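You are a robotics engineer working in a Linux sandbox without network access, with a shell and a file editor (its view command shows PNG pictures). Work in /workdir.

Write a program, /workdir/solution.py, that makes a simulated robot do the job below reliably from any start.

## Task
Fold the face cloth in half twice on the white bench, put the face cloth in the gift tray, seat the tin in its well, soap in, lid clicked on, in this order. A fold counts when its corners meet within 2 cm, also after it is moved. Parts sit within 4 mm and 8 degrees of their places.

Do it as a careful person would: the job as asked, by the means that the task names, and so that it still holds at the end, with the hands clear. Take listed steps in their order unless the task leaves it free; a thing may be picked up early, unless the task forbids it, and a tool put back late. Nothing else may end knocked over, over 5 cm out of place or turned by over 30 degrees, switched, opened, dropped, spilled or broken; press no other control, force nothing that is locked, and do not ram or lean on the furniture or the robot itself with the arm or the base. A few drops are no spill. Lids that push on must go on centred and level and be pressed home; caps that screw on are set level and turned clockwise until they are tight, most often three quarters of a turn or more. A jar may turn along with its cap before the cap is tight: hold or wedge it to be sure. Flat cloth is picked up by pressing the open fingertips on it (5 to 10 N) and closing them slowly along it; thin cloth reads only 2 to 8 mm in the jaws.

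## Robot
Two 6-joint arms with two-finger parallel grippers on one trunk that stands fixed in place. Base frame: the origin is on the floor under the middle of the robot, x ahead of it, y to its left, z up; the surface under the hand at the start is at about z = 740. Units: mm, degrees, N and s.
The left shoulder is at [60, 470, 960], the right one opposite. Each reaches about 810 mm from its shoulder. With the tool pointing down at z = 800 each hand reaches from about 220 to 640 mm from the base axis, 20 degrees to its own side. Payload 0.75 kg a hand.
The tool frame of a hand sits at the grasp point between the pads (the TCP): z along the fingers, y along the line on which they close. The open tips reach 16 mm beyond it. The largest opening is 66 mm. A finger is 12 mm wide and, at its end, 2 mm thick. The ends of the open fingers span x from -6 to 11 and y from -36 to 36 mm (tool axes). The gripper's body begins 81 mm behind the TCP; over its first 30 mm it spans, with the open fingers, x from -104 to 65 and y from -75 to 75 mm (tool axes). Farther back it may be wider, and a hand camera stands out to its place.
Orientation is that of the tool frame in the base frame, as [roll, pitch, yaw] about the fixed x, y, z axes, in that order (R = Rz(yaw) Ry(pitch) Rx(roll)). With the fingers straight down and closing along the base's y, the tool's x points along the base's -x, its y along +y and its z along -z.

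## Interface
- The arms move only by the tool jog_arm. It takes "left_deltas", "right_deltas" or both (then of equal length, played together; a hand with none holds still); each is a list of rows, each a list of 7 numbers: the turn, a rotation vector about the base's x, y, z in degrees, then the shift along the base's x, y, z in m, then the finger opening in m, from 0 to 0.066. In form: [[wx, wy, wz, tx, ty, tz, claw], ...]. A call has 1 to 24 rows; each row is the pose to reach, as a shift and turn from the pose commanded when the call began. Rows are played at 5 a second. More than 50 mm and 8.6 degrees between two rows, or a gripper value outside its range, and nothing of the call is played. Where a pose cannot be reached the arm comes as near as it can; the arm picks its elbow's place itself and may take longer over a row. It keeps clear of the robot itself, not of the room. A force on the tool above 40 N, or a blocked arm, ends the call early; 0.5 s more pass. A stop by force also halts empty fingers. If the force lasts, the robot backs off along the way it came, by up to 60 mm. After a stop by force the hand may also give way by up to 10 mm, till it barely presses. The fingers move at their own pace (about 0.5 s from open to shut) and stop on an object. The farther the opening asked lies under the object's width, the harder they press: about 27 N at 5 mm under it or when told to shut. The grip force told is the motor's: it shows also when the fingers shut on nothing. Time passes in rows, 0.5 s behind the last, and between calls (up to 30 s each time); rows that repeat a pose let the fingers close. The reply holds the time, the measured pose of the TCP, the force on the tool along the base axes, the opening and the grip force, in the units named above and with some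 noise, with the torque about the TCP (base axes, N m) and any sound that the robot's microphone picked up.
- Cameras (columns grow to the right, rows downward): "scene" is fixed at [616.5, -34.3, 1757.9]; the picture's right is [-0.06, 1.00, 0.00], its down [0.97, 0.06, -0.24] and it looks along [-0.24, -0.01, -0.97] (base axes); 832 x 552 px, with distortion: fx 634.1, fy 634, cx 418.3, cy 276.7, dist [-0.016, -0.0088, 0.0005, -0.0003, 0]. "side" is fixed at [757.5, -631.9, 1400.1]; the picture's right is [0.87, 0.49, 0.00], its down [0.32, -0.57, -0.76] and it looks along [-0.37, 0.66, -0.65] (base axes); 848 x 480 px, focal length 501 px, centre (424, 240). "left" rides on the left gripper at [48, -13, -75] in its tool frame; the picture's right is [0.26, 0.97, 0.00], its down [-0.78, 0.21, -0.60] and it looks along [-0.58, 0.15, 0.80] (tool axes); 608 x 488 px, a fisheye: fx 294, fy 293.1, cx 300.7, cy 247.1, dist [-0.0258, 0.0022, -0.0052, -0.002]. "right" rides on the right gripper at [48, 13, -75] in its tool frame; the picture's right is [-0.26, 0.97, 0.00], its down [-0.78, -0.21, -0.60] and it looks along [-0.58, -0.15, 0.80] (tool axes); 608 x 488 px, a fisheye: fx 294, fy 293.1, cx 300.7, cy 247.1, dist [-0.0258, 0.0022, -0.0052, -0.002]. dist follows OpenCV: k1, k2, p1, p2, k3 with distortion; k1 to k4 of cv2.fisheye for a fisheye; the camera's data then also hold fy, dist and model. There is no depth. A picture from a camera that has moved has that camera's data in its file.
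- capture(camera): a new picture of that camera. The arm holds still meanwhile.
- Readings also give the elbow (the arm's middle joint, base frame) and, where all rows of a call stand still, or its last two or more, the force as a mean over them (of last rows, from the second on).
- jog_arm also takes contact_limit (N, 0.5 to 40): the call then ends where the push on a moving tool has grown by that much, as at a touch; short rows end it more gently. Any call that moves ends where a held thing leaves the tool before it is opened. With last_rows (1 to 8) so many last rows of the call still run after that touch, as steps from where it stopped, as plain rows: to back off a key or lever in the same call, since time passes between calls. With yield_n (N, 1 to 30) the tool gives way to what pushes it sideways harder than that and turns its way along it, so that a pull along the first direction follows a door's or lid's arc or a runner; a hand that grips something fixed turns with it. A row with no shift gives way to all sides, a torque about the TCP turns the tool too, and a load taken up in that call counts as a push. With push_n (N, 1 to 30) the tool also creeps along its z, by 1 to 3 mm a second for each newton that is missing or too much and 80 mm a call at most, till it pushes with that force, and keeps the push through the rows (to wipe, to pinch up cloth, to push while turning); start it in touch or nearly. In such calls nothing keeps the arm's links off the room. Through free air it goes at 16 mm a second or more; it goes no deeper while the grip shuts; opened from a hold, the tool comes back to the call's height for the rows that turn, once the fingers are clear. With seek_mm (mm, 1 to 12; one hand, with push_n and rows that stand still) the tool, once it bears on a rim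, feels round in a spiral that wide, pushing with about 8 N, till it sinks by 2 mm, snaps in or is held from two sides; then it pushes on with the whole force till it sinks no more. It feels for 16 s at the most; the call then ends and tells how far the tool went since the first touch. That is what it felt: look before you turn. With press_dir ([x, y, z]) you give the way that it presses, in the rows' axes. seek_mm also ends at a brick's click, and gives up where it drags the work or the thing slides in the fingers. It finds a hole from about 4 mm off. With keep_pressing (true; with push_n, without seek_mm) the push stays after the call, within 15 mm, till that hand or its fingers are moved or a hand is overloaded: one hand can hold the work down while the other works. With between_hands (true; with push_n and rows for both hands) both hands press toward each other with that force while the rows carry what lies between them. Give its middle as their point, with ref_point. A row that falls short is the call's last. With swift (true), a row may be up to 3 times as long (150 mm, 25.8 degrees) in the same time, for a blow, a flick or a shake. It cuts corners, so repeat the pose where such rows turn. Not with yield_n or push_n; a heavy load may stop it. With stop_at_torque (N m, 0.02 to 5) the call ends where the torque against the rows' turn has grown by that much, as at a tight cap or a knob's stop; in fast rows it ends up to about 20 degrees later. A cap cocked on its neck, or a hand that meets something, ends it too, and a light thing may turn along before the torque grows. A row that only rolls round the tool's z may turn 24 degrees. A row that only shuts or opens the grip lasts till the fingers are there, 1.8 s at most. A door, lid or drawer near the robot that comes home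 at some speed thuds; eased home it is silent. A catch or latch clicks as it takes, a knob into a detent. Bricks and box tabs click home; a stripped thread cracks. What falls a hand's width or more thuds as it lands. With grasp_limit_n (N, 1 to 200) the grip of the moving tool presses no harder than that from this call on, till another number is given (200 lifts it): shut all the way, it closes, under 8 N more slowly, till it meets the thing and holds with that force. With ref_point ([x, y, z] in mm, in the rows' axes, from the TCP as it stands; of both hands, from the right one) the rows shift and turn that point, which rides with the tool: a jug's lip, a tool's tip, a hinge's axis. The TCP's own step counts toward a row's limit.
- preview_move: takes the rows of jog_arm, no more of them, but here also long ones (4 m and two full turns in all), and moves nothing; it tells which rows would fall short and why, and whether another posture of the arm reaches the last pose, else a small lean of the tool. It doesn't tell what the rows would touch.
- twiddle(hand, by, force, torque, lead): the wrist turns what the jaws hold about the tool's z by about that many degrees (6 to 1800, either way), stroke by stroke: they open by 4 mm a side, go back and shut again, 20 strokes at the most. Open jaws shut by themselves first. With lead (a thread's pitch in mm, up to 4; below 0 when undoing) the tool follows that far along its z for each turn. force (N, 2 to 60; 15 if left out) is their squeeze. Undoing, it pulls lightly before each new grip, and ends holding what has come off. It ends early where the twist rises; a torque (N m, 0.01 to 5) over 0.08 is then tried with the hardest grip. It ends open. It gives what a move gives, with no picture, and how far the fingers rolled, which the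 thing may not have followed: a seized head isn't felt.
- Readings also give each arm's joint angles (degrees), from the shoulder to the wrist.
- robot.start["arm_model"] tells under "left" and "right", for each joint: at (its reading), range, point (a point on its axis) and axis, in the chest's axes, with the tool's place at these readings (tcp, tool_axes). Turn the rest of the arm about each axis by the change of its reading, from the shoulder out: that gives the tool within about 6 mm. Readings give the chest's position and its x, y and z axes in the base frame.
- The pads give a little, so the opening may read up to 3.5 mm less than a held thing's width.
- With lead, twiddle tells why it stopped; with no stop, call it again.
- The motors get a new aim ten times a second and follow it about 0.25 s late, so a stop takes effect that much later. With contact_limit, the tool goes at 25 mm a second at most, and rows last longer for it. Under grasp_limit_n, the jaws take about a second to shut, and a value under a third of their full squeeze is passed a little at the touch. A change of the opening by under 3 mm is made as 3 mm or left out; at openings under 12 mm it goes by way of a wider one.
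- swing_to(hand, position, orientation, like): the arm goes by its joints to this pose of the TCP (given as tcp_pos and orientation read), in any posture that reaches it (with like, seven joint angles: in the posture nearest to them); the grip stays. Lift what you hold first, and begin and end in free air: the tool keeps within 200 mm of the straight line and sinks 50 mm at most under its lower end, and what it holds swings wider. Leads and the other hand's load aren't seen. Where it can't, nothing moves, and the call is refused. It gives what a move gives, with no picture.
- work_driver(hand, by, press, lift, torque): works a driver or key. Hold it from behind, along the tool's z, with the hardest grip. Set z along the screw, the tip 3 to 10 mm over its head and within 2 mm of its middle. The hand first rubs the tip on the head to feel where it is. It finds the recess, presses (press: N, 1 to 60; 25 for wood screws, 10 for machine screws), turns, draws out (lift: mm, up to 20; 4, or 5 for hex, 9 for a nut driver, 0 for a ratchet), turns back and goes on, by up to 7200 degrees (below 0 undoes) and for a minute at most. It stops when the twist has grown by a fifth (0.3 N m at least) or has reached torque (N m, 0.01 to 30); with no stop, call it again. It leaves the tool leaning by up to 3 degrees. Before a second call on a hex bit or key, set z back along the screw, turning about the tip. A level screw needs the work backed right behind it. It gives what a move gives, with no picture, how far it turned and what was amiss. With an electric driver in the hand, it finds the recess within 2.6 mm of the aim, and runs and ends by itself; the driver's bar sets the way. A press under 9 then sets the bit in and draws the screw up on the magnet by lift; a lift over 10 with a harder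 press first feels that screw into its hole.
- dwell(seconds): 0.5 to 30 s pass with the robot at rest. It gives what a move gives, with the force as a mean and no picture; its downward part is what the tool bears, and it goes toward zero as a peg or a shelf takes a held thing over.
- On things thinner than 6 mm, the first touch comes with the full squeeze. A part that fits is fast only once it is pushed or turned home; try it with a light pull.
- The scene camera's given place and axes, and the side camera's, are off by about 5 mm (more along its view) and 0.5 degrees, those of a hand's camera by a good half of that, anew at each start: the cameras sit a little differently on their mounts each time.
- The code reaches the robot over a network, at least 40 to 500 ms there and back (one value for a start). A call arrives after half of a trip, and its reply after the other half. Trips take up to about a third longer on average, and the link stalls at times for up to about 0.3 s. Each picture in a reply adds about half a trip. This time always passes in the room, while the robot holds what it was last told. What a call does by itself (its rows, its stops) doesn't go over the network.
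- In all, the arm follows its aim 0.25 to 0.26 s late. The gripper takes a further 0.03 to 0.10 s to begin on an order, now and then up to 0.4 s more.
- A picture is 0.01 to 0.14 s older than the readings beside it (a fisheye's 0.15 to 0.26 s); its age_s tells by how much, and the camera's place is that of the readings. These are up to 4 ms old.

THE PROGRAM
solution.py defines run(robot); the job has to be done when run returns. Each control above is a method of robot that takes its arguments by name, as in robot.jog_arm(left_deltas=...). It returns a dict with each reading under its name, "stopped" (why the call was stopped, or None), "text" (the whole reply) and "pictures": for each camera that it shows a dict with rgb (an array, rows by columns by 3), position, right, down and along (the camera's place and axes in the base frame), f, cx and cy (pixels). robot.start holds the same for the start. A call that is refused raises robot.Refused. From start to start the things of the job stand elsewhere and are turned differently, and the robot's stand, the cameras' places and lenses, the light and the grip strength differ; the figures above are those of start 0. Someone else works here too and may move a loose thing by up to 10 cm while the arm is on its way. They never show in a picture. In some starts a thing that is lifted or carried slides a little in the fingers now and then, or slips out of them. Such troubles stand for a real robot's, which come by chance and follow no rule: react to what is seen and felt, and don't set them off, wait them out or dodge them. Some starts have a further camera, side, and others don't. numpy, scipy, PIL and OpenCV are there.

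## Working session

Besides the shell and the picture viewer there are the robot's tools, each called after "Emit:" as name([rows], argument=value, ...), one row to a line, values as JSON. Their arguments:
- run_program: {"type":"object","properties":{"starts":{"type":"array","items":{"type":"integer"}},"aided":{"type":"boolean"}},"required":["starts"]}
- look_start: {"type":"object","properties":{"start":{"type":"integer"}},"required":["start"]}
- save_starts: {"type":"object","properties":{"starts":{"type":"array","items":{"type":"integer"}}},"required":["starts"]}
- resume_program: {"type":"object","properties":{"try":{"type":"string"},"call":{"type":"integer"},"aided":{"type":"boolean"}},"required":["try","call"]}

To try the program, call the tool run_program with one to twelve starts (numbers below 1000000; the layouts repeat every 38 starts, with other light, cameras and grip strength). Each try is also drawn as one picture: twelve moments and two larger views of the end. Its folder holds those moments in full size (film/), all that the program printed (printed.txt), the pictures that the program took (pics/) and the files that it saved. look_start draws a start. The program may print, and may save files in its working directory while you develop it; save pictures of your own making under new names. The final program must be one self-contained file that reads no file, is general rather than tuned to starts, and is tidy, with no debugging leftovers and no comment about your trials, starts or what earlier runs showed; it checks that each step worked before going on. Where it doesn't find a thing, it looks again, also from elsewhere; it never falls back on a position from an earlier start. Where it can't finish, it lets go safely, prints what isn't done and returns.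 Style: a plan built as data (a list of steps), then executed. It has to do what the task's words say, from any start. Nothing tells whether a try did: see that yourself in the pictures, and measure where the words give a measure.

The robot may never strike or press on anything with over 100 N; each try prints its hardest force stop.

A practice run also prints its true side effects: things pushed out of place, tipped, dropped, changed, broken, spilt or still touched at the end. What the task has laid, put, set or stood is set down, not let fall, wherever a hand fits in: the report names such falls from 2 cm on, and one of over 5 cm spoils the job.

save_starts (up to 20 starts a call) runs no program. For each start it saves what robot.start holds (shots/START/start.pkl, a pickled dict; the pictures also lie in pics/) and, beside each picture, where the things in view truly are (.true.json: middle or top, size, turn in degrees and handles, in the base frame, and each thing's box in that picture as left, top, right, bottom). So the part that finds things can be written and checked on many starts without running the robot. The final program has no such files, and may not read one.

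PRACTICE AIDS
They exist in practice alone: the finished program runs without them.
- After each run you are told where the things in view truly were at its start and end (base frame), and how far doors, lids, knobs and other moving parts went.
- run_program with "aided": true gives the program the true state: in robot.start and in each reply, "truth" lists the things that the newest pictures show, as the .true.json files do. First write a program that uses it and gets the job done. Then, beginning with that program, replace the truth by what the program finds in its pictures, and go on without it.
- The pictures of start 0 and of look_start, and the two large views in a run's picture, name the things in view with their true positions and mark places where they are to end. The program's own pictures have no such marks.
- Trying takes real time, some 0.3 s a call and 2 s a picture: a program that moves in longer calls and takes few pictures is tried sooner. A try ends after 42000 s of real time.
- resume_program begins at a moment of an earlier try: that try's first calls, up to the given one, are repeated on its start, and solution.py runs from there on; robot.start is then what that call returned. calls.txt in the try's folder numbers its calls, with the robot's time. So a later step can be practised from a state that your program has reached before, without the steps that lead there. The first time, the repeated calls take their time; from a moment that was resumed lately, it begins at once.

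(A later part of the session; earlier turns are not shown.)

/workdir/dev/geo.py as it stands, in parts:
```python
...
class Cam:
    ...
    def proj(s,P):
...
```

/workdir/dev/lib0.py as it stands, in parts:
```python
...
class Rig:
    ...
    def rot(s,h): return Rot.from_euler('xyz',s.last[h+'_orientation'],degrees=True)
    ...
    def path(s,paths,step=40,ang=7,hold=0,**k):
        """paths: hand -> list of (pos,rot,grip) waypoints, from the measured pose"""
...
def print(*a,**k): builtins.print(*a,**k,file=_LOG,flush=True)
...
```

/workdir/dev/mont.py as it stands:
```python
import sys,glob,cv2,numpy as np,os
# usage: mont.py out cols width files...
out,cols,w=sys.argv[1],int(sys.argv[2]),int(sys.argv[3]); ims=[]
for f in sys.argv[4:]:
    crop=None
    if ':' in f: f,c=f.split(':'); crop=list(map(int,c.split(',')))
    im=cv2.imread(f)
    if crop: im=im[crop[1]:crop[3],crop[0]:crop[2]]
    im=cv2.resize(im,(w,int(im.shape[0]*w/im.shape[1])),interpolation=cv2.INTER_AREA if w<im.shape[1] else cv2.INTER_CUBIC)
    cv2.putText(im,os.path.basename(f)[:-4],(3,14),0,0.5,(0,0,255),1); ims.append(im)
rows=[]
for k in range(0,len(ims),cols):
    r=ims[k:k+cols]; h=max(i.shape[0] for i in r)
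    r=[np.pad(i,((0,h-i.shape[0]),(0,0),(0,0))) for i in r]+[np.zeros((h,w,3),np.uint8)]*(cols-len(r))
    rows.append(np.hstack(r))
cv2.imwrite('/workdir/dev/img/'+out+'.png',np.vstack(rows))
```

View /workdir/dev/img/m.png

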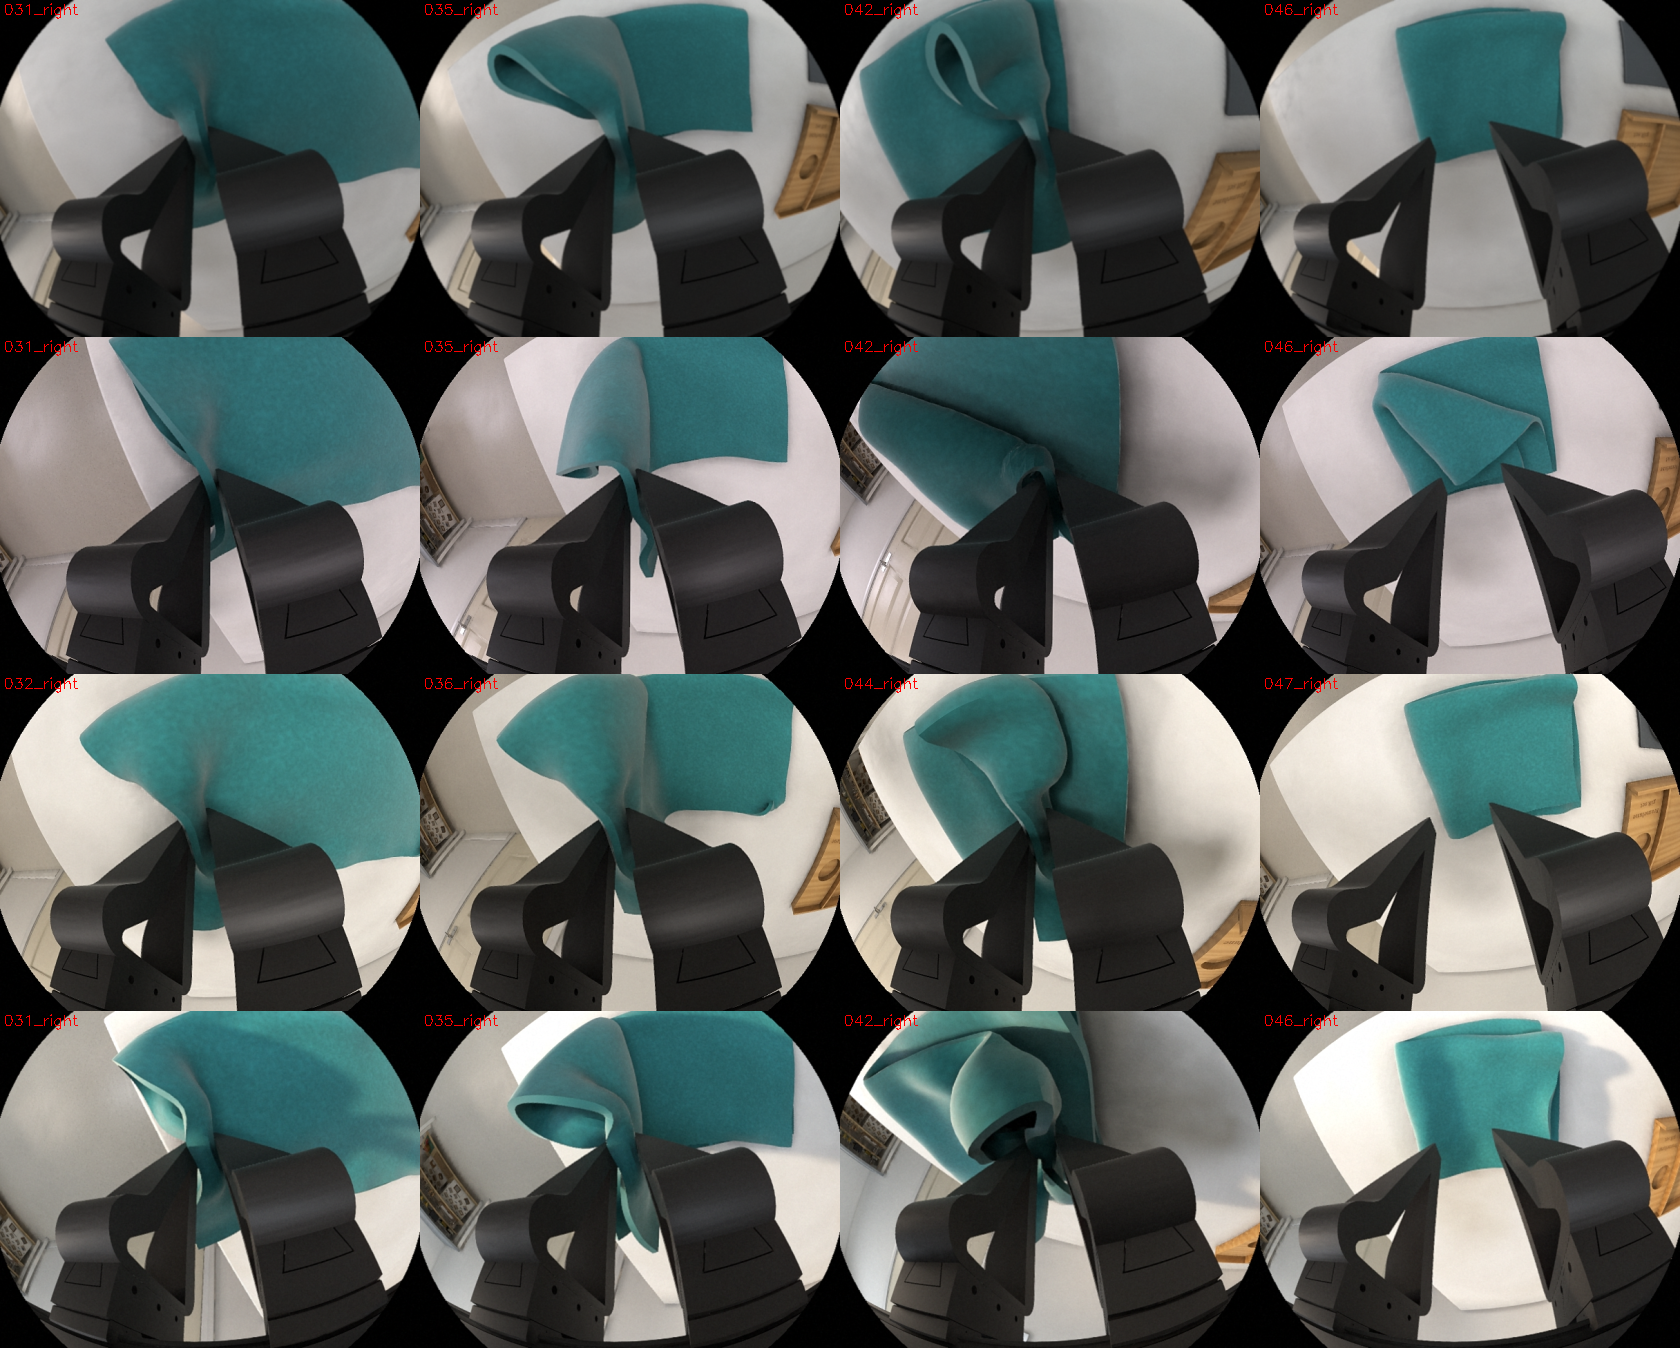

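View /workdir/dev/img/m2.png

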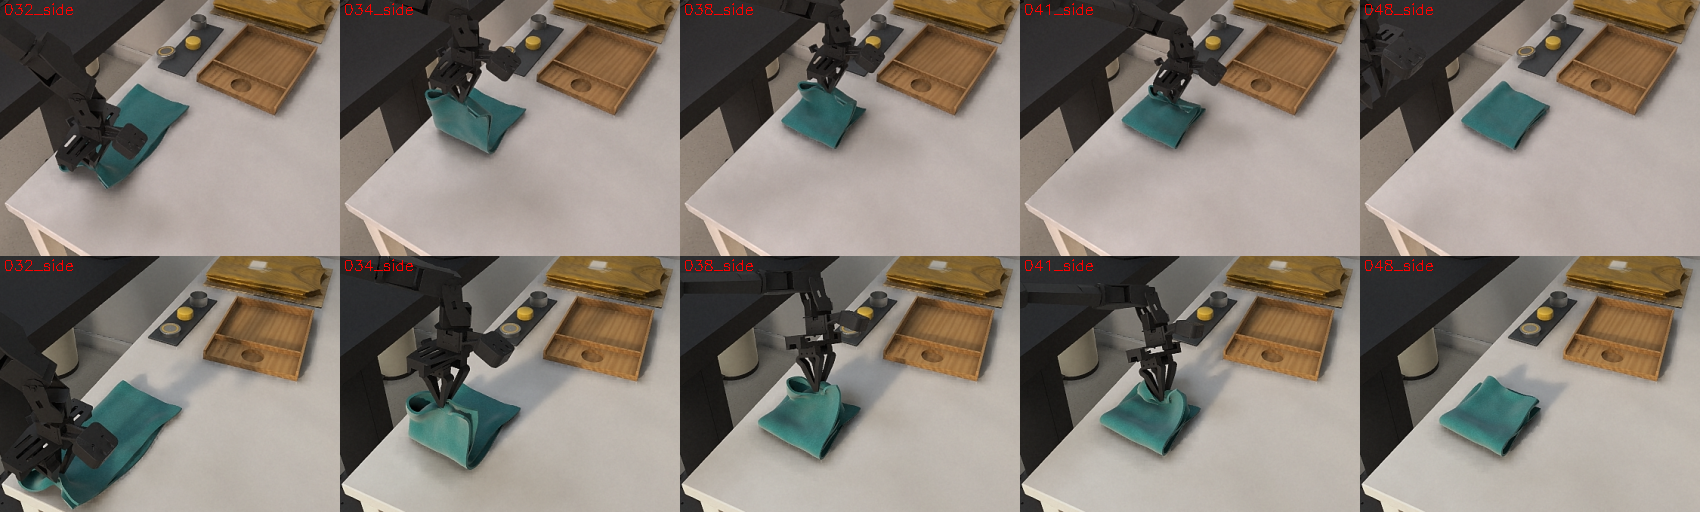

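```bash
cd /workdir
cat > dev/an1.py <<'E'
import sys; sys.path.insert(0,'dev')
from geo import *
import pickle
np.set_printoptions(precision=1,suppress=True,linewidth=200)
for st in (2,):
    log=pickle.load(open(f'runs/006_start{st}/log.pkl','rb')); s=pickle.load(open(f'shots/{st}/start.pkl','rb'))
    p=np.array(s['left_tcp_pos']); R=Rot.from_euler('xyz',s['left_orientation'],degrees=True)
    for n,k,r in log[:48]:
        if n!='jog_arm': continue
        row=np.array(k['left_deltas'][-1]); p=p+row[3:6]*1000; R=Rot.from_rotvec(row[:3],degrees=True)*R
        m=np.array(r['left_tcp_pos']); Rm=Rot.from_euler('xyz',r['left_orientation'],degrees=True)
        print('d',row[3:6]*1000,'err',m-p,(Rm*R.inv()).as_rotvec(degrees=True),'F',r['left_force'],r['left_ft_torque'],'q',r['left_joint angles'])
E
python3 dev/an1.py
```

```text
d [ 191.5 -148.7 -192.5] err [-3.9  6.2 -4.1] [-0.1  1.2  0.6] F [-7.5, 4.1, 0.5] [0.01, -0.07, 0.09] q [26.0, 37.2, 0.0, 84.5, 11.3, 50.8, -48.5]
d [0. 0. 0.] err [-3.5  5.4 -4.3] [-0.2  1.2  0.5] F [-7.5, 3.5, 1.5] [0.01, -0.09, 0.06] q [26.0, 37.3, 0.0, 84.3, 11.3, 50.9, -48.6]
d [0.4 1.6 1.1] err [-4.1  3.7 -5.4] [-0.1  1.2  0.4] F [-5.6, 3.1, 0.0] [0.04, -0.1, 0.09] q [26.0, 37.3, 0.0, 84.3, 11.3, 51.0, -48.7]
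d [0.4 1.6 1.1] err [-5.3  2.2 -6.6] [-0.   1.5  0.1] F [-7.4, 2.3, 1.4] [0.01, -0.06, 0.09] q [26.0, 37.3, 0.0, 84.2, 11.4, 51.2, -49.0]
d [0.4 1.6 1.1] err [-6.   0.7 -7.4] [ 0.1  1.5 -0.1] F [-6.4, 2.5, 0.3] [-0.01, -0.1, 0.09] q [26.0, 37.4, 0.0, 84.1, 11.4, 51.4, -49.2]
d [0.9 3.2 2.3] err [-5.7  1.1 -9.6] [ 0.1  1.6 -0.1] F [-3.1, 0.6, -1.1] [0.05, -0.09, 0.06] q [25.6, 37.4, 0.0, 84.1, 11.4, 51.7, -49.6]
d [0.9 3.2 2.3] err [ -5.8   1.4 -12. ] [ 0.1  1.8 -0.2] F [-0.9, -0.3, -1.6] [0.05, -0.06, 0.05] q [25.2, 37.3, 0.0, 84.1, 11.4, 52.0, -50.1]
d [-0.4 -1.6 -1.1] err [ -5.2   3.  -10.7] [ 0.1  1.8 -0.2] F [-1.8, 1.5, -1.5] [0.03, 0.01, -0.04] q [25.2, 37.3, 0.0, 84.1, 11.4, 52.0, -50.1]
d [-0.4 -1.6 -1.1] err [-4.7  4.4 -9.4] [ 0.1  1.8 -0.2] F [-3.3, 1.7, -0.7] [0.0, 0.04, -0.04] q [25.2, 37.3, 0.0, 84.1, 11.4, 52.0, -50.1]
d [-0.9 -3.2 -2.3] err [-3.4  5.5 -6.9] [ 0.   1.6 -0.2] F [-3.6, 2.8, 0.2] [0.04, 0.06, -0.13] q [25.4, 37.3, 0.0, 84.0, 11.4, 51.7, -49.9]
d [-0.9 -3.2 -2.3] err [-3.3  5.4 -4. ] [-0.1  1.3 -0.2] F [-7.5, 3.4, 1.9] [0.04, 0.07, -0.06] q [25.8, 37.3, 0.0, 83.9, 11.4, 51.5, -49.5]
d [-0.9 -3.2 -2.3] err [-3.5  5.4 -4.7] [-0.1  1.3 -0.2] F [-8.5, 3.1, 1.5] [0.07, 0.04, -0.07] q [26.2, 37.7, 0.0, 83.9, 11.4, 51.1, -49.2]
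d [-0.9 -3.2 -2.3] err [-4.   4.4 -4.8] [-0.1  1.3 -0.2] F [-6.6, 4.0, 1.8] [0.03, 0.08, -0.05] q [26.6, 38.0, 0.0, 83.8, 11.4, 50.9, -48.8]
d [-8.  84.6 80.9] err [ -0.9   0.8 -11.6] [-0.   1.7  0.1] F [7.9, -1.9, -0.5] [0.04, -0.05, 0.06] q [17.4, 25.2, 0.0, 90.7, 12.5, 58.3, -58.1]
d [0. 0. 0.] err [ -2.1   1.  -11.5] [ 0.   1.9 -0. ] F [7.1, -1.9, -1.4] [0.05, -0.05, 0.08] q [17.4, 25.1, 0.0, 90.8, 12.5, 58.6, -58.2]
d [-51.  -24.7 -64. ] err [0.8 1.2 0.9] [-0.3 -0.5 -0.2] F [1.4, 0.2, 1.9] [0.01, 0.1, -0.03] q [28.9, 23.9, 0.0, 103.9, -5.2, 44.6, 31.2]
d [0. 0. 0.] err [0.5 1.5 0. ] [-0.2 -0.4 -0.2] F [-0.6, 0.4, 2.5] [-0.03, 0.06, -0.09] q [28.9, 24.0, 0.0, 104.0, -5.4, 44.6, 31.3]
d [ 0.7  1.8 -0.2] err [-0.3 -0.3  0.1] [-0.2 -0.4 -0.2] F [2.3, -1.0, 2.1] [0.01, 0.11, 0.01] q [28.9, 24.0, 0.0, 104.0, -5.4, 44.5, 31.3]
d [ 0.7  1.8 -0.2] err [-1.1 -2.1  0.2] [-0.2 -0.4 -0.2] F [1.0, -1.3, 2.0] [0.05, 0.08, 0.1] q [28.9, 24.0, 0.0, 104.0, -5.4, 44.5, 31.3]
d [ 0.7  1.8 -0.2] err [-1.4 -1.8 -0.3] [-0.2 -0.4 -0.2] F [2.4, -2.5, 1.1] [0.07, 0.08, 0.06] q [28.6, 24.0, 0.0, 104.2, -5.4, 44.3, 31.0]
d [ 1.5  3.7 -0.5] err [-1.  -1.3  0.1] [-0.1 -0.4 -0.2] F [1.5, -1.3, 2.0] [0.1, -0.01, 0.05] q [28.0, 24.0, 0.0, 104.2, -5.3, 44.3, 30.4]
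d [ 1.5  3.7 -0.5] err [-0.7 -2.   0.3] [-0.1 -0.4 -0.2] F [0.8, -1.1, 2.3] [0.05, 0.04, 0.05] q [27.6, 24.0, 0.0, 104.3, -5.2, 44.1, 29.9]
d [-0.7 -1.8  0.2] err [-0.1 -0.   0. ] [-0.1 -0.4 -0.2] F [1.5, -1.9, 1.2] [0.02, -0.03, 0.03] q [27.5, 24.0, 0.0, 104.3, -5.2, 44.1, 29.9]
d [-0.7 -1.8  0.2] err [ 0.5  1.9 -0.4] [-0.1 -0.4 -0.2] F [0.4, 0.1, 2.0] [-0.01, -0.02, -0.09] q [27.5, 24.0, 0.0, 104.3, -5.2, 44.1, 29.9]
d [-1.5 -3.7  0.5] err [-0.   2.7 -1.3] [-0.1 -0.3 -0.2] F [0.4, 1.0, 1.2] [-0.05, -0.06, -0.08] q [28.0, 24.1, 0.0, 104.3, -5.2, 44.2, 30.4]
d [-1.5 -3.7  0.5] err [-0.6  2.5 -1.7] [-0.1 -0.2 -0.2] F [0.9, 1.0, 1.7] [-0.06, -0.02, -0.04] q [28.6, 24.1, 0.0, 104.3, -5.3, 44.3, 31.0]
d [-1.5 -3.7  0.5] err [-1.6  2.9 -2.6] [-0.  -0.1 -0.2] F [-1.4, 1.2, 0.0] [-0.11, -0.05, -0.03] q [29.2, 24.1, 0.0, 104.3, -5.4, 44.5, 31.6]
d [-1.5 -3.7  0.5] err [-3.   3.6 -3. ] [ 0.1  0.1 -0.1] F [-3.9, 2.3, 0.1] [-0.08, -0.07, -0.06] q [29.7, 24.1, 0.0, 104.3, -5.5, 44.8, 32.2]
d [11.3 -1.5 46.5] err [ -6.6   0.9 -13.5] [0.4 1.5 0.1] F [-0.8, 0.1, -3.6] [0.02, -0.09, 0.07] q [28.1, 23.0, 0.0, 97.6, -0.4, 55.3, 7.7]
d [0. 0. 0.] err [ -5.7   1.1 -12.4] [ 0.4  1.4 -0. ] F [-2.0, 0.8, -3.4] [-0.1, -0.06, 0.04] q [28.1, 23.0, 0.0, 97.4, -0.5, 55.5, 7.5]
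d [87.3 37.2  3.8] err [-4.9  0.5 -4.8] [ 0.1  0.8 -0.1] F [-8.7, 2.7, 0.5] [-0.03, -0.04, 0.08] q [19.7, 30.3, 0.0, 82.9, -0.1, 57.3, 1.7]
d [0. 0. 0.] err [-4.4  0.3 -4.9] [ 0.1  0.8 -0.1] F [-8.7, 2.2, 0.4] [-0.01, -0.11, 0.09] q [19.7, 30.4, 0.0, 82.7, -0.1, 57.4, 1.7]
d [-0.7 -0.5  1.8] err [-3.8  0.9 -6.6] [ 0.1  0.9 -0.1] F [-5.2, 2.1, -0.4] [0.02, -0.07, 0.06] q [19.6, 30.4, 0.0, 82.6, -0.1, 57.5, 1.6]
d [-0.7 -0.5  1.8] err [-3.8  1.7 -8.5] [ 0.2  1.1 -0.1] F [-3.6, 3.2, 0.2] [-0.01, -0.08, 0.04] q [19.6, 30.4, 0.0, 82.6, -0.1, 57.8, 1.6]
d [-0.7 -0.5  1.8] err [ -3.6   2.3 -10.2] [ 0.2  1.3 -0.1] F [-2.9, 1.9, -0.9] [0.03, -0.03, -0.02] q [19.7, 30.4, 0.0, 82.6, -0.1, 58.0, 1.6]
d [-1.4 -1.1  3.6] err [ -2.6   2.6 -13.6] [ 0.   1.4 -0. ] F [3.0, -1.1, -2.6] [0.02, -0.06, -0.04] q [19.7, 30.4, 0.0, 82.6, 0.2, 58.1, 1.6]
d [-1.4 -1.1  3.6] err [ -2.8   3.7 -16.1] [ 0.1  1.7 -0.1] F [3.5, -1.1, -3.5] [-0.02, -0.1, -0.08] q [19.8, 30.3, 0.0, 82.6, 0.2, 58.5, 1.6]
d [ 0.7  0.5 -1.8] err [ -3.3   3.  -14.1] [ 0.1  1.7 -0.1] F [2.8, -0.4, -1.7] [0.04, 0.07, -0.08] q [19.8, 30.3, 0.0, 82.6, 0.2, 58.5, 1.6]
d [ 0.7  0.5 -1.8] err [ -3.2   1.9 -12.1] [ 0.1  1.5 -0.1] F [2.6, -0.8, -1.0] [0.08, 0.09, -0.04] q [19.8, 30.3, 0.0, 82.6, 0.2, 58.3, 1.7]
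d [ 1.4  1.1 -3.6] err [-3.8  0.6 -8.2] [-0.   1.2 -0.1] F [-0.1, 0.4, -0.1] [0.05, 0.07, 0.0] q [19.8, 30.2, 0.0, 82.5, 0.2, 58.0, 1.7]
d [ 1.4  1.1 -3.6] err [-3.4 -1.3 -4.4] [-0.3  0.7 -0.1] F [-1.2, 0.2, 0.7] [0.08, 0.08, 0.06] q [19.8, 30.2, 0.0, 82.5, 0.2, 57.4, 1.6]
```

```bash
cd /workdir; cat > dev/kin.py <<'E'
import numpy as np
from scipy.spatial.transform import Rotation as Rot
J=[0,1,3,4,5,6]
class Kin:
    def __init__(s,start,h):
        m=start['arm_model'][h]; ch=np.array([0,0,960.])
        s.q0=np.array(m['at'])[J]; s.pt=np.array(m['point'])[J]+ch; s.ax=np.array(m['axis'])[J]; s.ax/=np.linalg.norm(s.ax,axis=1)[:,None]
        s.p0=np.array(m['tcp'])+ch; s.R0=Rot.from_matrix(np.array(m['tool_axes']).T).as_matrix()
    def fk(s,q):
        R=np.eye(3); t=np.zeros(3); A=[];P=[]
        for a,p,d in zip(s.ax,s.pt,np.radians(np.asarray(q)-s.q0)):
            A.append(R@a); P.append(R@p+t); r=Rot.from_rotvec(a*d).as_matrix(); t=t+R@(p-r@p); R=R@r
        p=R@s.p0+t; A=np.array(A); Jm=np.vstack([np.cross(A,p-np.array(P)).T*np.pi/180,A.T])
        return p,Rot.from_matrix(R@s.R0),Jm
    def ik(s,p,R,q):
        q=np.array(q,float)
        for _ in range(30):
            a,b,Jm=s.fk(q); e=np.r_[p-a,(R*b.inv()).as_rotvec(degrees=True)]
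            if np.abs(e).max()<1e-3: break
            q+=np.clip(np.linalg.solve(Jm.T@Jm+1e-3*np.eye(6),Jm.T@e),-15,15)
        return q
E
cat > dev/an1.py <<'E'
import sys; sys.path.insert(0,'dev')
from kin import *
import pickle
np.set_printoptions(precision=2,suppress=True,linewidth=200)
for st in (2,3):
    log=pickle.load(open(f'runs/006_start{st}/log.pkl','rb')); s=pickle.load(open(f'shots/{st}/start.pkl','rb')); K=Kin(s,'left')
    p=np.array(s['left_tcp_pos']); R=Rot.from_euler('xyz',s['left_orientation'],degrees=True); qp=K.q0; rows=[]
    for n,k,r in log:
        if n!='jog_arm': continue
        row=np.array(k['left_deltas'][-1]); p=p+row[3:6]*1000; R=Rot.from_rotvec(row[:3],degrees=True)*R
        m=np.array(r['left_tcp_pos']); Rm=Rot.from_euler('xyz',r['left_orientation'],degrees=True); qr=np.array(r['left_joint angles'])[J]
        qm=K.ik(m,Rm,qr); qc=K.ik(p,R,qr); Jm=K.fk(qm)[2]
        tau=Jm[:3].T@np.array(r['left_force'])*180/np.pi/1000+Jm[3:].T@np.array(r['left_ft_torque'])
        rows.append((qm-qp,qm-qc,tau,np.abs(row).max()==0.066 and not row[:6].any())); qp=qm
        if len(rows)<3: print(qm-qr)
    D=np.array([r[0] for r in rows]); E=np.array([r[1] for r in rows]); T=np.array([r[2] for r in rows]); Zr=np.array([r[3] for r in rows])
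    for j in range(6):
        up=D[:,j]>0.25; dn=D[:,j]<-0.25
        print(st,j,'up',E[up,j].mean().round(2),E[up,j].std().round(2),'dn',E[dn,j].mean().round(2),E[dn,j].std().round(2),'range',E[:,j].min().round(2),E[:,j].max().round(2),'tau~e',np.polyfit(E[:,j],T[:,j],1),np.corrcoef(E[:,j],T[:,j])[0,1].round(2),'creep',np.abs(D[Zr,j]).mean().round(2))
    if st==2:
        for r in rows[13:45]: print(r[0],r[1])
E
python3 dev/an1.py
```

```text
[-0.02  0.01 -0.06 -0.04  0.07 -0.04]
[ 0.01  0.02 -0.01  0.06 -0.04 -0.06]
2 0 up -0.35 0.22 dn 0.06 0.15 range -0.69 0.32 tau~e [0.41 0.11] 0.29 creep 0.02
2 1 up 0.06 0.16 dn 1.27 0.64 range -0.47 1.98 tau~e [0.38 0.2 ] 0.26 creep 0.08
2 2 up 0.1 0.32 dn 1.09 0.31 range -0.39 1.9 tau~e [ 2.87 -1.51] 0.7 creep 0.13
2 3 up 0.45 0.19 dn 0.28 0.24 range -0.19 0.95 tau~e [-0.05 -0.  ] -0.11 creep 0.07
2 4 up -0.4 0.42 dn -0.14 0.37 range -1.27 0.71 tau~e [0.17 0.27] 0.06 creep 0.13
2 5 up -0.69 0.37 dn -0.15 0.27 range -1.3 0.3 tau~e [0.11 0.05] 0.63 creep 0.13
[ -9.23 -12.82   6.87   1.1    7.57  -9.36] [-0.28  1.64 -0.34  0.59  0.35 -0.34]
[-0.   -0.08  0.1   0.04  0.22 -0.12] [-0.28  1.56 -0.24  0.62  0.57 -0.46]
[ 11.46  -1.21  13.15 -17.82 -14.03  89.5 ] [-0.24 -0.35  0.45  0.07 -0.69 -0.43]
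[ 0.    0.11  0.02 -0.06  0.01  0.06] [-0.23 -0.25  0.47  0.01 -0.68 -0.38]
[ 0.01  0.01  0.03 -0.01 -0.04  0.01] [ 0.05 -0.22  0.42 -0.04 -0.63 -0.07]
[-0.01 -0.01  0.04 -0.   -0.03 -0.  ] [ 0.31 -0.22  0.39 -0.08 -0.58  0.22]
[-0.28 -0.02  0.2   0.03 -0.2  -0.29] [ 0.3  -0.23  0.52 -0.09 -0.7   0.23]
[-0.6  -0.01  0.05 -0.02 -0.03 -0.58] [ 0.25 -0.23  0.43 -0.19 -0.57  0.24]
[-0.49  0.05 -0.04  0.09 -0.05 -0.54] [ 0.32 -0.17  0.26 -0.18 -0.46  0.3 ]
[ 0.   -0.02  0.06 -0.   -0.04  0.01] [ 0.04 -0.19  0.38 -0.14 -0.58  0.  ]
[-0.01  0.    0.04 -0.   -0.05 -0.  ] [-0.24 -0.19  0.49 -0.1  -0.7  -0.29]
[ 0.47  0.02  0.04 -0.02  0.05  0.48] [-0.32 -0.18  0.67 -0.04 -0.81 -0.41]
[ 0.59  0.05 -0.1  -0.03  0.18  0.6 ] [-0.28 -0.15  0.71  0.01 -0.79 -0.4 ]
[ 0.59  0.02  0.05 -0.16  0.11  0.7 ] [-0.23 -0.15  0.91 -0.06 -0.85 -0.29]
[ 0.55 -0.04  0.04 -0.06  0.26  0.59] [-0.22 -0.23  1.12 -0.05 -0.76 -0.28]
[ -1.61  -1.11  -6.79   5.12  10.56 -24.7 ] [ 0.13  1.04  1.15  0.45 -0.67 -0.04]
[-0.03 -0.04 -0.17 -0.12  0.13 -0.06] [ 0.09  1.    0.97  0.33 -0.54 -0.1 ]
[ -8.44   7.38 -14.55   0.45   1.94  -5.9 ] [ 0.05 -0.04  0.95  0.26 -0.09 -0.13]
[ 0.    0.11 -0.16 -0.    0.06  0.  ] [ 0.05  0.07  0.78  0.26 -0.03 -0.13]
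[-0.01  0.03 -0.08  0.01  0.15 -0.01] [-0.05  0.32  0.69  0.29 -0.09 -0.23]
[ 0.   -0.01  0.01  0.01  0.2   0.  ] [-0.13  0.53  0.69  0.31 -0.1  -0.33]
[ 0.01  0.02 -0.07  0.01  0.26  0.  ] [-0.21  0.77  0.61  0.33 -0.06 -0.42]
[ 0.02 -0.04  0.04  0.21 -0.01  0.  ] [-0.37  1.17  0.64  0.58 -0.5  -0.6 ]
[ 0.05 -0.17  0.03  0.02  0.44 -0.06] [-0.5   1.43  0.67  0.64 -0.49 -0.85]
[ 0.02  0.01 -0.07 -0.    0.05  0.02] [-0.39  1.23  0.6   0.61 -0.22 -0.73]
[ 0.03  0.04 -0.08 -0.01 -0.15  0.03] [-0.28  1.05  0.52  0.59 -0.16 -0.61]
[ 0.01 -0.05  0.04 -0.01 -0.29  0.01] [-0.09  0.56  0.57  0.54 -0.02 -0.41]
[-0.02 -0.01  0.04  0.1  -0.64 -0.08] [ 0.06  0.11  0.64  0.61 -0.24 -0.3 ]
[-0.21  0.29 -0.06  0.04 -0.42 -0.23] [ 0.03 -0.04  0.6   0.61 -0.25 -0.34]
[-0.11  0.3   0.09  0.02 -0.49 -0.12] [ 0.1  -0.19  0.73  0.59 -0.33 -0.27]
[ 13.51  -0.18   6.02 -10.03  -5.97  37.68] [-0.01  0.97  0.76  0.26 -0.72 -0.69]
[ 0.   -0.04  0.02 -0.27  0.06  0.56] [-0.01  0.93  0.78 -0.01 -0.65 -0.12]
[ 0.   -0.03  0.05  0.01  0.03 -0.08]
[ 0.04 -0.02  0.05 -0.02 -0.02  0.09]
3 0 up -0.33 0.21 dn 0.14 0.19 range -0.65 0.45 tau~e [0.33 0.03] 0.25 creep 0.03
3 1 up -2.72 6.02 dn -3.93 5.81 range -18.48 6.89 tau~e [0.03 0.25] 0.14 creep 0.14
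3 2 up 6.26 8.73 dn 6.38 9.47 range -6.23 32.49 tau~e [-0.02  0.15] -0.08 creep 0.28
3 3 up 0.19 0.52 dn -0.38 0.43 range -1.43 1.23 tau~e [ 0.01 -0.  ] 0.05 creep 0.09
3 4 up -2.57 4.01 dn -3.4 5.38 range -16.08 7.92 tau~e [0.04 0.08] 0.1 creep 0.2
3 5 up 1.64 3.56 dn 3.25 3.36 range -1.22 7.5 tau~e [0.   0.01] 0.16 creep 0.11
```

```bash
cd /workdir; ls runs/006_start2/pics/*left.png | xargs -n1 basename | tr '\n' ' '; python3 dev/mont.py m 3 608 $(ls runs/006_start2/pics/*left.png | sed -n '2p;4p;5p;7p;10p;14p')
```

```text
000_left.png 003_left.png 017_left.png 021_left.png 025_left.png 038_left.png 042_left.png 045_left.png 059_left.png 063_left.png 066_left.png 080_left.png 084_left.png 087_left.png 101_left.png 105_left.png 108_left.png 122_left.png 126_left.png 129_left.png 143_left.png 146_left.png 
```

View /workdir/dev/img/m.png

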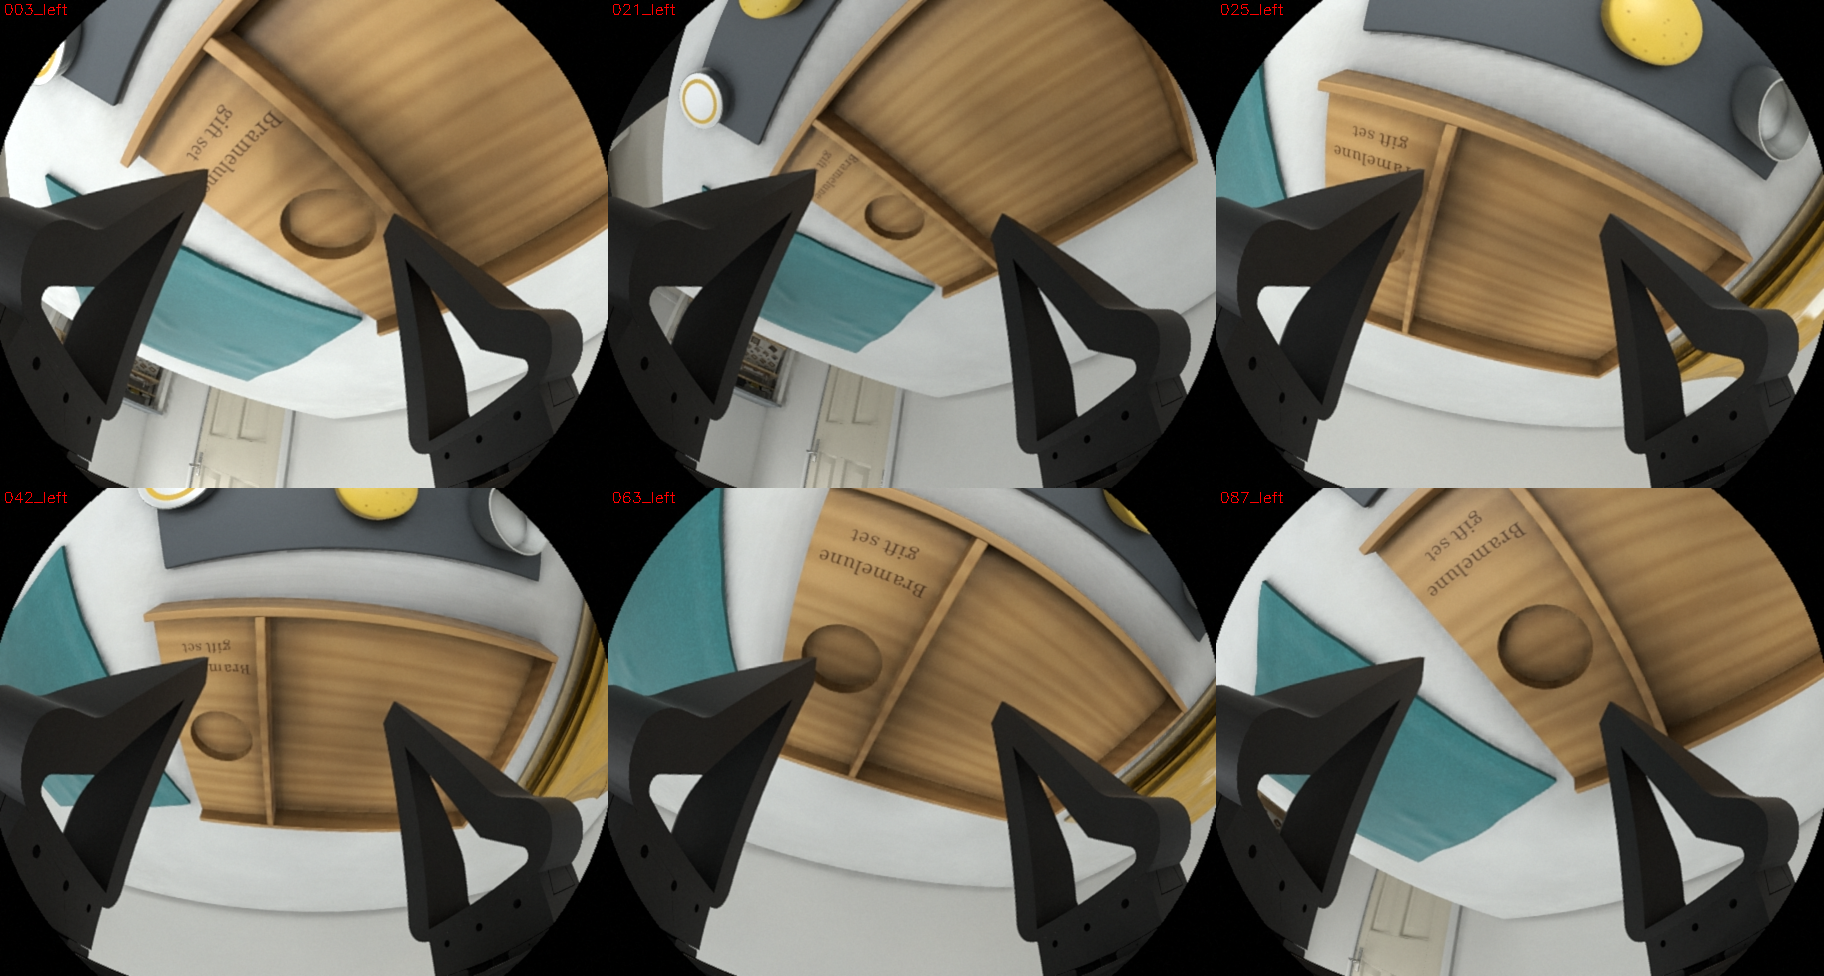

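```bash
cd /workdir; cat > dev/tray1.py <<'E'
import sys; sys.path.insert(0,'dev')
from geo import *
from kin import *
import pickle,copy
from scipy.optimize import least_squares
from scipy.ndimage import map_coordinates
np.set_printoptions(precision=2,suppress=True,linewidth=200)
def moved(cam,x):
    c=copy.copy(cam); c.R=Rot.from_rotvec(x[:3],degrees=True).as_matrix()@cam.R; c.t=cam.t+x[3:6]; return c
def seg(a,b,n=None):
    a,b=np.array(a,float),np.array(b,float); n=n or max(2,int(np.linalg.norm(b-a)/6)); u=((np.arange(n)+.5)/n)[:,None]
    return a+u*(b-a),np.tile((b-a)/np.linalg.norm(b-a),(n,1))
def model(D,eye,inner):
    hb,xd0,xd1,hd,wx,wy,wr,xe,wd=D; S=[]
    for s in(-1,1):
        z=0 if s*eye[1]>111 else 28
        S.append((seg([-149,s*111,z],[149,s*111,z],50),0))
        if inner:
            S.append((seg([-142,s*105,28],[66,s*105,28],35),1))
            S.append((seg([80,s*105,28],[149,s*105,28],12),1))
    z=0 if eye[0]<-151 else 28
    S.append((seg([-151,-108,z],[-151,108,z],36),0))
    z=0 if eye[0]>151 else hb
    S.append((seg([xe,-100,z],[xe,100,z],36),0))
    if inner:
        S.append((seg([-145,-102,28],[-145,102,28],34),1))
        S.append((seg([xd0,-102,hd],[xd0,102,hd],34),1)); S.append((seg([xd1,-102,hd],[xd1,102,hd],34),1))
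        a=np.arange(48)*np.pi/24; r=np.c_[np.cos(a),np.sin(a),0*a]
        S.append(((r*wr+[wx,wy,hb],np.c_[-r[:,1],r[:,0],0*a]),2))
    return np.vstack([s[0][0] for s in S]),np.vstack([s[0][1] for s in S]),np.concatenate([[s[1]]*len(s[0][0]) for s in S])
def feats(rgb):
    f=cv2.GaussianBlur(rgb.astype(np.float32),(0,0),0.8)+4
    chroma=(f[...,0]-f[...,2])/(f[...,0]+f[...,2]); lum=np.log(f.sum(2))
    wood=(chroma>0.2)&(f[...,0]>40)
    dark=cv2.dilate((f.max(2)<55).astype(np.uint8),np.ones((9,9)))>0
    return chroma,lum,dark,f
def match(cam,F,P,T,kind,L):
    uv=cam.proj(P); t=cam.proj(P+T*.1)-uv; t/=np.linalg.norm(t,axis=1)[:,None]; n=np.c_[-t[:,1],t[:,0]]
    s=np.arange(-L,L+.01,.5); q=uv[:,None]+n[:,None]*s[None,:,None]
    get=lambda im:np.mean([map_coordinates(im,[(q+t[:,None]*k)[...,1],(q+t[:,None]*k)[...,0]],order=1,mode='nearest') for k in(-2,0,2)],0)
    g=np.where(kind[:,None]==0,np.abs(np.gradient(get(F[3][...,2]/F[3][...,0].mean()),axis=1)),np.abs(np.gradient(get(F[1]),axis=1)))
    if L>6: g=np.abs(np.gradient(get(F[0]),axis=1))
    g=g*(1-0.3*(s/L)**2); i=np.clip(g.argmax(1),1,len(s)-2); r=np.arange(len(i)); a,b,c=g[r,i-1],g[r,i],g[r,i+1]
    off=s[i]+.5*np.clip(.5*(a-c)/np.minimum(a-2*b+c,-1e-9),-1,1); e=uv+n*off[:,None]
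    h,w=F[0].shape; ok=(e[:,0]>3)&(e[:,0]<w-4)&(e[:,1]>3)&(e[:,1]<h-4)&(b>0.006)&(np.abs(off)<L-.5)
    ok&=~F[2][np.clip(e[:,1].astype(int),0,h-1),np.clip(e[:,0].astype(int),0,w-1)]
    return e,n,ok
if __name__=='__main__':
  D=np.array([15,70,76,28,113,0,27.5,151,0.]); data=[]
  for st,ctr,yaw in ((2,[557,300,740],-95),(3,[575,197,740],-105)):
    log=pickle.load(open(f'runs/006_start{st}/log.pkl','rb')); Rt=Rot.from_euler('z',yaw,degrees=True); x=np.zeros(6)
    for n,k,r in log:
        if n!='capture': continue
        cam=Cam(r['pictures']['left']); cam.R=Rt.inv().as_matrix()@cam.R; cam.t=Rt.inv().apply(cam.t-ctr); F=feats(cam.rgb); x=np.zeros(6)
        for L in (25,15,8,5):
            c=moved(cam,x); P,T,kind=model(D,c.t,False); e,nn,ok=match(c,F,P,T,kind,L)
            x=least_squares(lambda x:np.r_[((moved(cam,x).proj(P)-e)*nn).sum(1)[ok],x/[2,2,2,4,4,4]],x,loss='cauchy',f_scale=L/5).x
        data.append([st,cam,F,x,r,Rt])
  for it,L in enumerate((6,5,4,3,3)):
    M=[]
    for d in data:
        c=moved(d[1],d[3]); P,T,kind=model(D,c.t,True); M.append(match(c,d[2],P,T,kind,L)+(c.t,))
    def res(D,x,d,m): return ((moved(d[1],x).proj(model(D,m[3],True)[0])-m[0])*m[1]).sum(1)[m[2]]
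    for rep in range(3):
        D=least_squares(lambda D:np.concatenate([res(D,d[3],d,m) for d,m in zip(data,M)]),D,loss='cauchy',f_scale=.7,max_nfev=5).x
        for d,m in zip(data,M): d[3]=least_squares(lambda x:np.r_[res(D,x,d,m),x/[5,5,5,10,10,10]],d[3],loss='cauchy',f_scale=.7,max_nfev=5).x
    print(D,np.median(np.abs(np.concatenate([res(D,d[3],d,m) for d,m in zip(data,M)]))))
  ims=[];out=[]
  for d,m in zip(data,M):
    st,cam,F,x,r,Rt=d; c=moved(cam,x); R=Rot.from_euler('xyz',r['left_orientation'],degrees=True)
    arm=np.array(r['left_tcp_pos'])-r['pictures']['left']['position']; w=Rt.apply(x[:3]); dt=Rt.apply(x[3:])
    print(st,'rot',w,'tcp',dt+np.cross(np.radians(w),arm),'rot(tool)',R.inv().apply(w),'res %.2f'%np.median(np.abs(res(D,x,d,m))),m[2].sum(),np.array(r['left_joint angles'])[J].round(0))
    out.append((st,w,dt,r['left_joint angles'],r['left_tcp_pos'],r['left_orientation'],r['pictures']['left']['position']))
    im=cam.rgb[:,:,::-1].copy()
    for p,o in zip(c.proj(model(D,c.t,True)[0]),m[2]): cv2.circle(im,(int(round(p[0])),int(round(p[1]))),1,(0,255,0) if o else (0,0,255),-1)
    ims.append(im)
  pickle.dump(out,open('dev/poseerr.pkl','wb'))
  cv2.imwrite('dev/img/m.png',np.hstack([ims[0],ims[12],ims[30]]))
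E
time python3 dev/tray1.py
```

```text
[ 15.   70.   76.   28.  113.    0.   27.5 151.    0. ] 0.27585388017882717
[ 15.   70.   76.   28.  113.    0.   27.5 151.    0. ] 0.26675187037522813
[ 15.   70.   76.   28.  113.    0.   27.5 151.    0. ] 0.25476774959097875
[ 15.   70.   76.   28.  113.    0.   27.5 151.    0. ] 0.2308117787009072
[ 15.   70.   76.   28.  113.    0.   27.5 151.    0. ] 0.22984184632232135Traceback (most recent call last):
  File "/workdir/dev/tray1.py", line 70, in <module>
    st,cam,F,x,r,Rt=d; c=moved(cam,x); R=Rot.from_euler('xyz',r['left_orientation'],degrees=True)
                                                              ~^^^^^^^^^^^^^^^^^^^^
KeyError: 'left_orientation'

real	0m19.372s
user	0m21.048s
sys	0m0.590s
```

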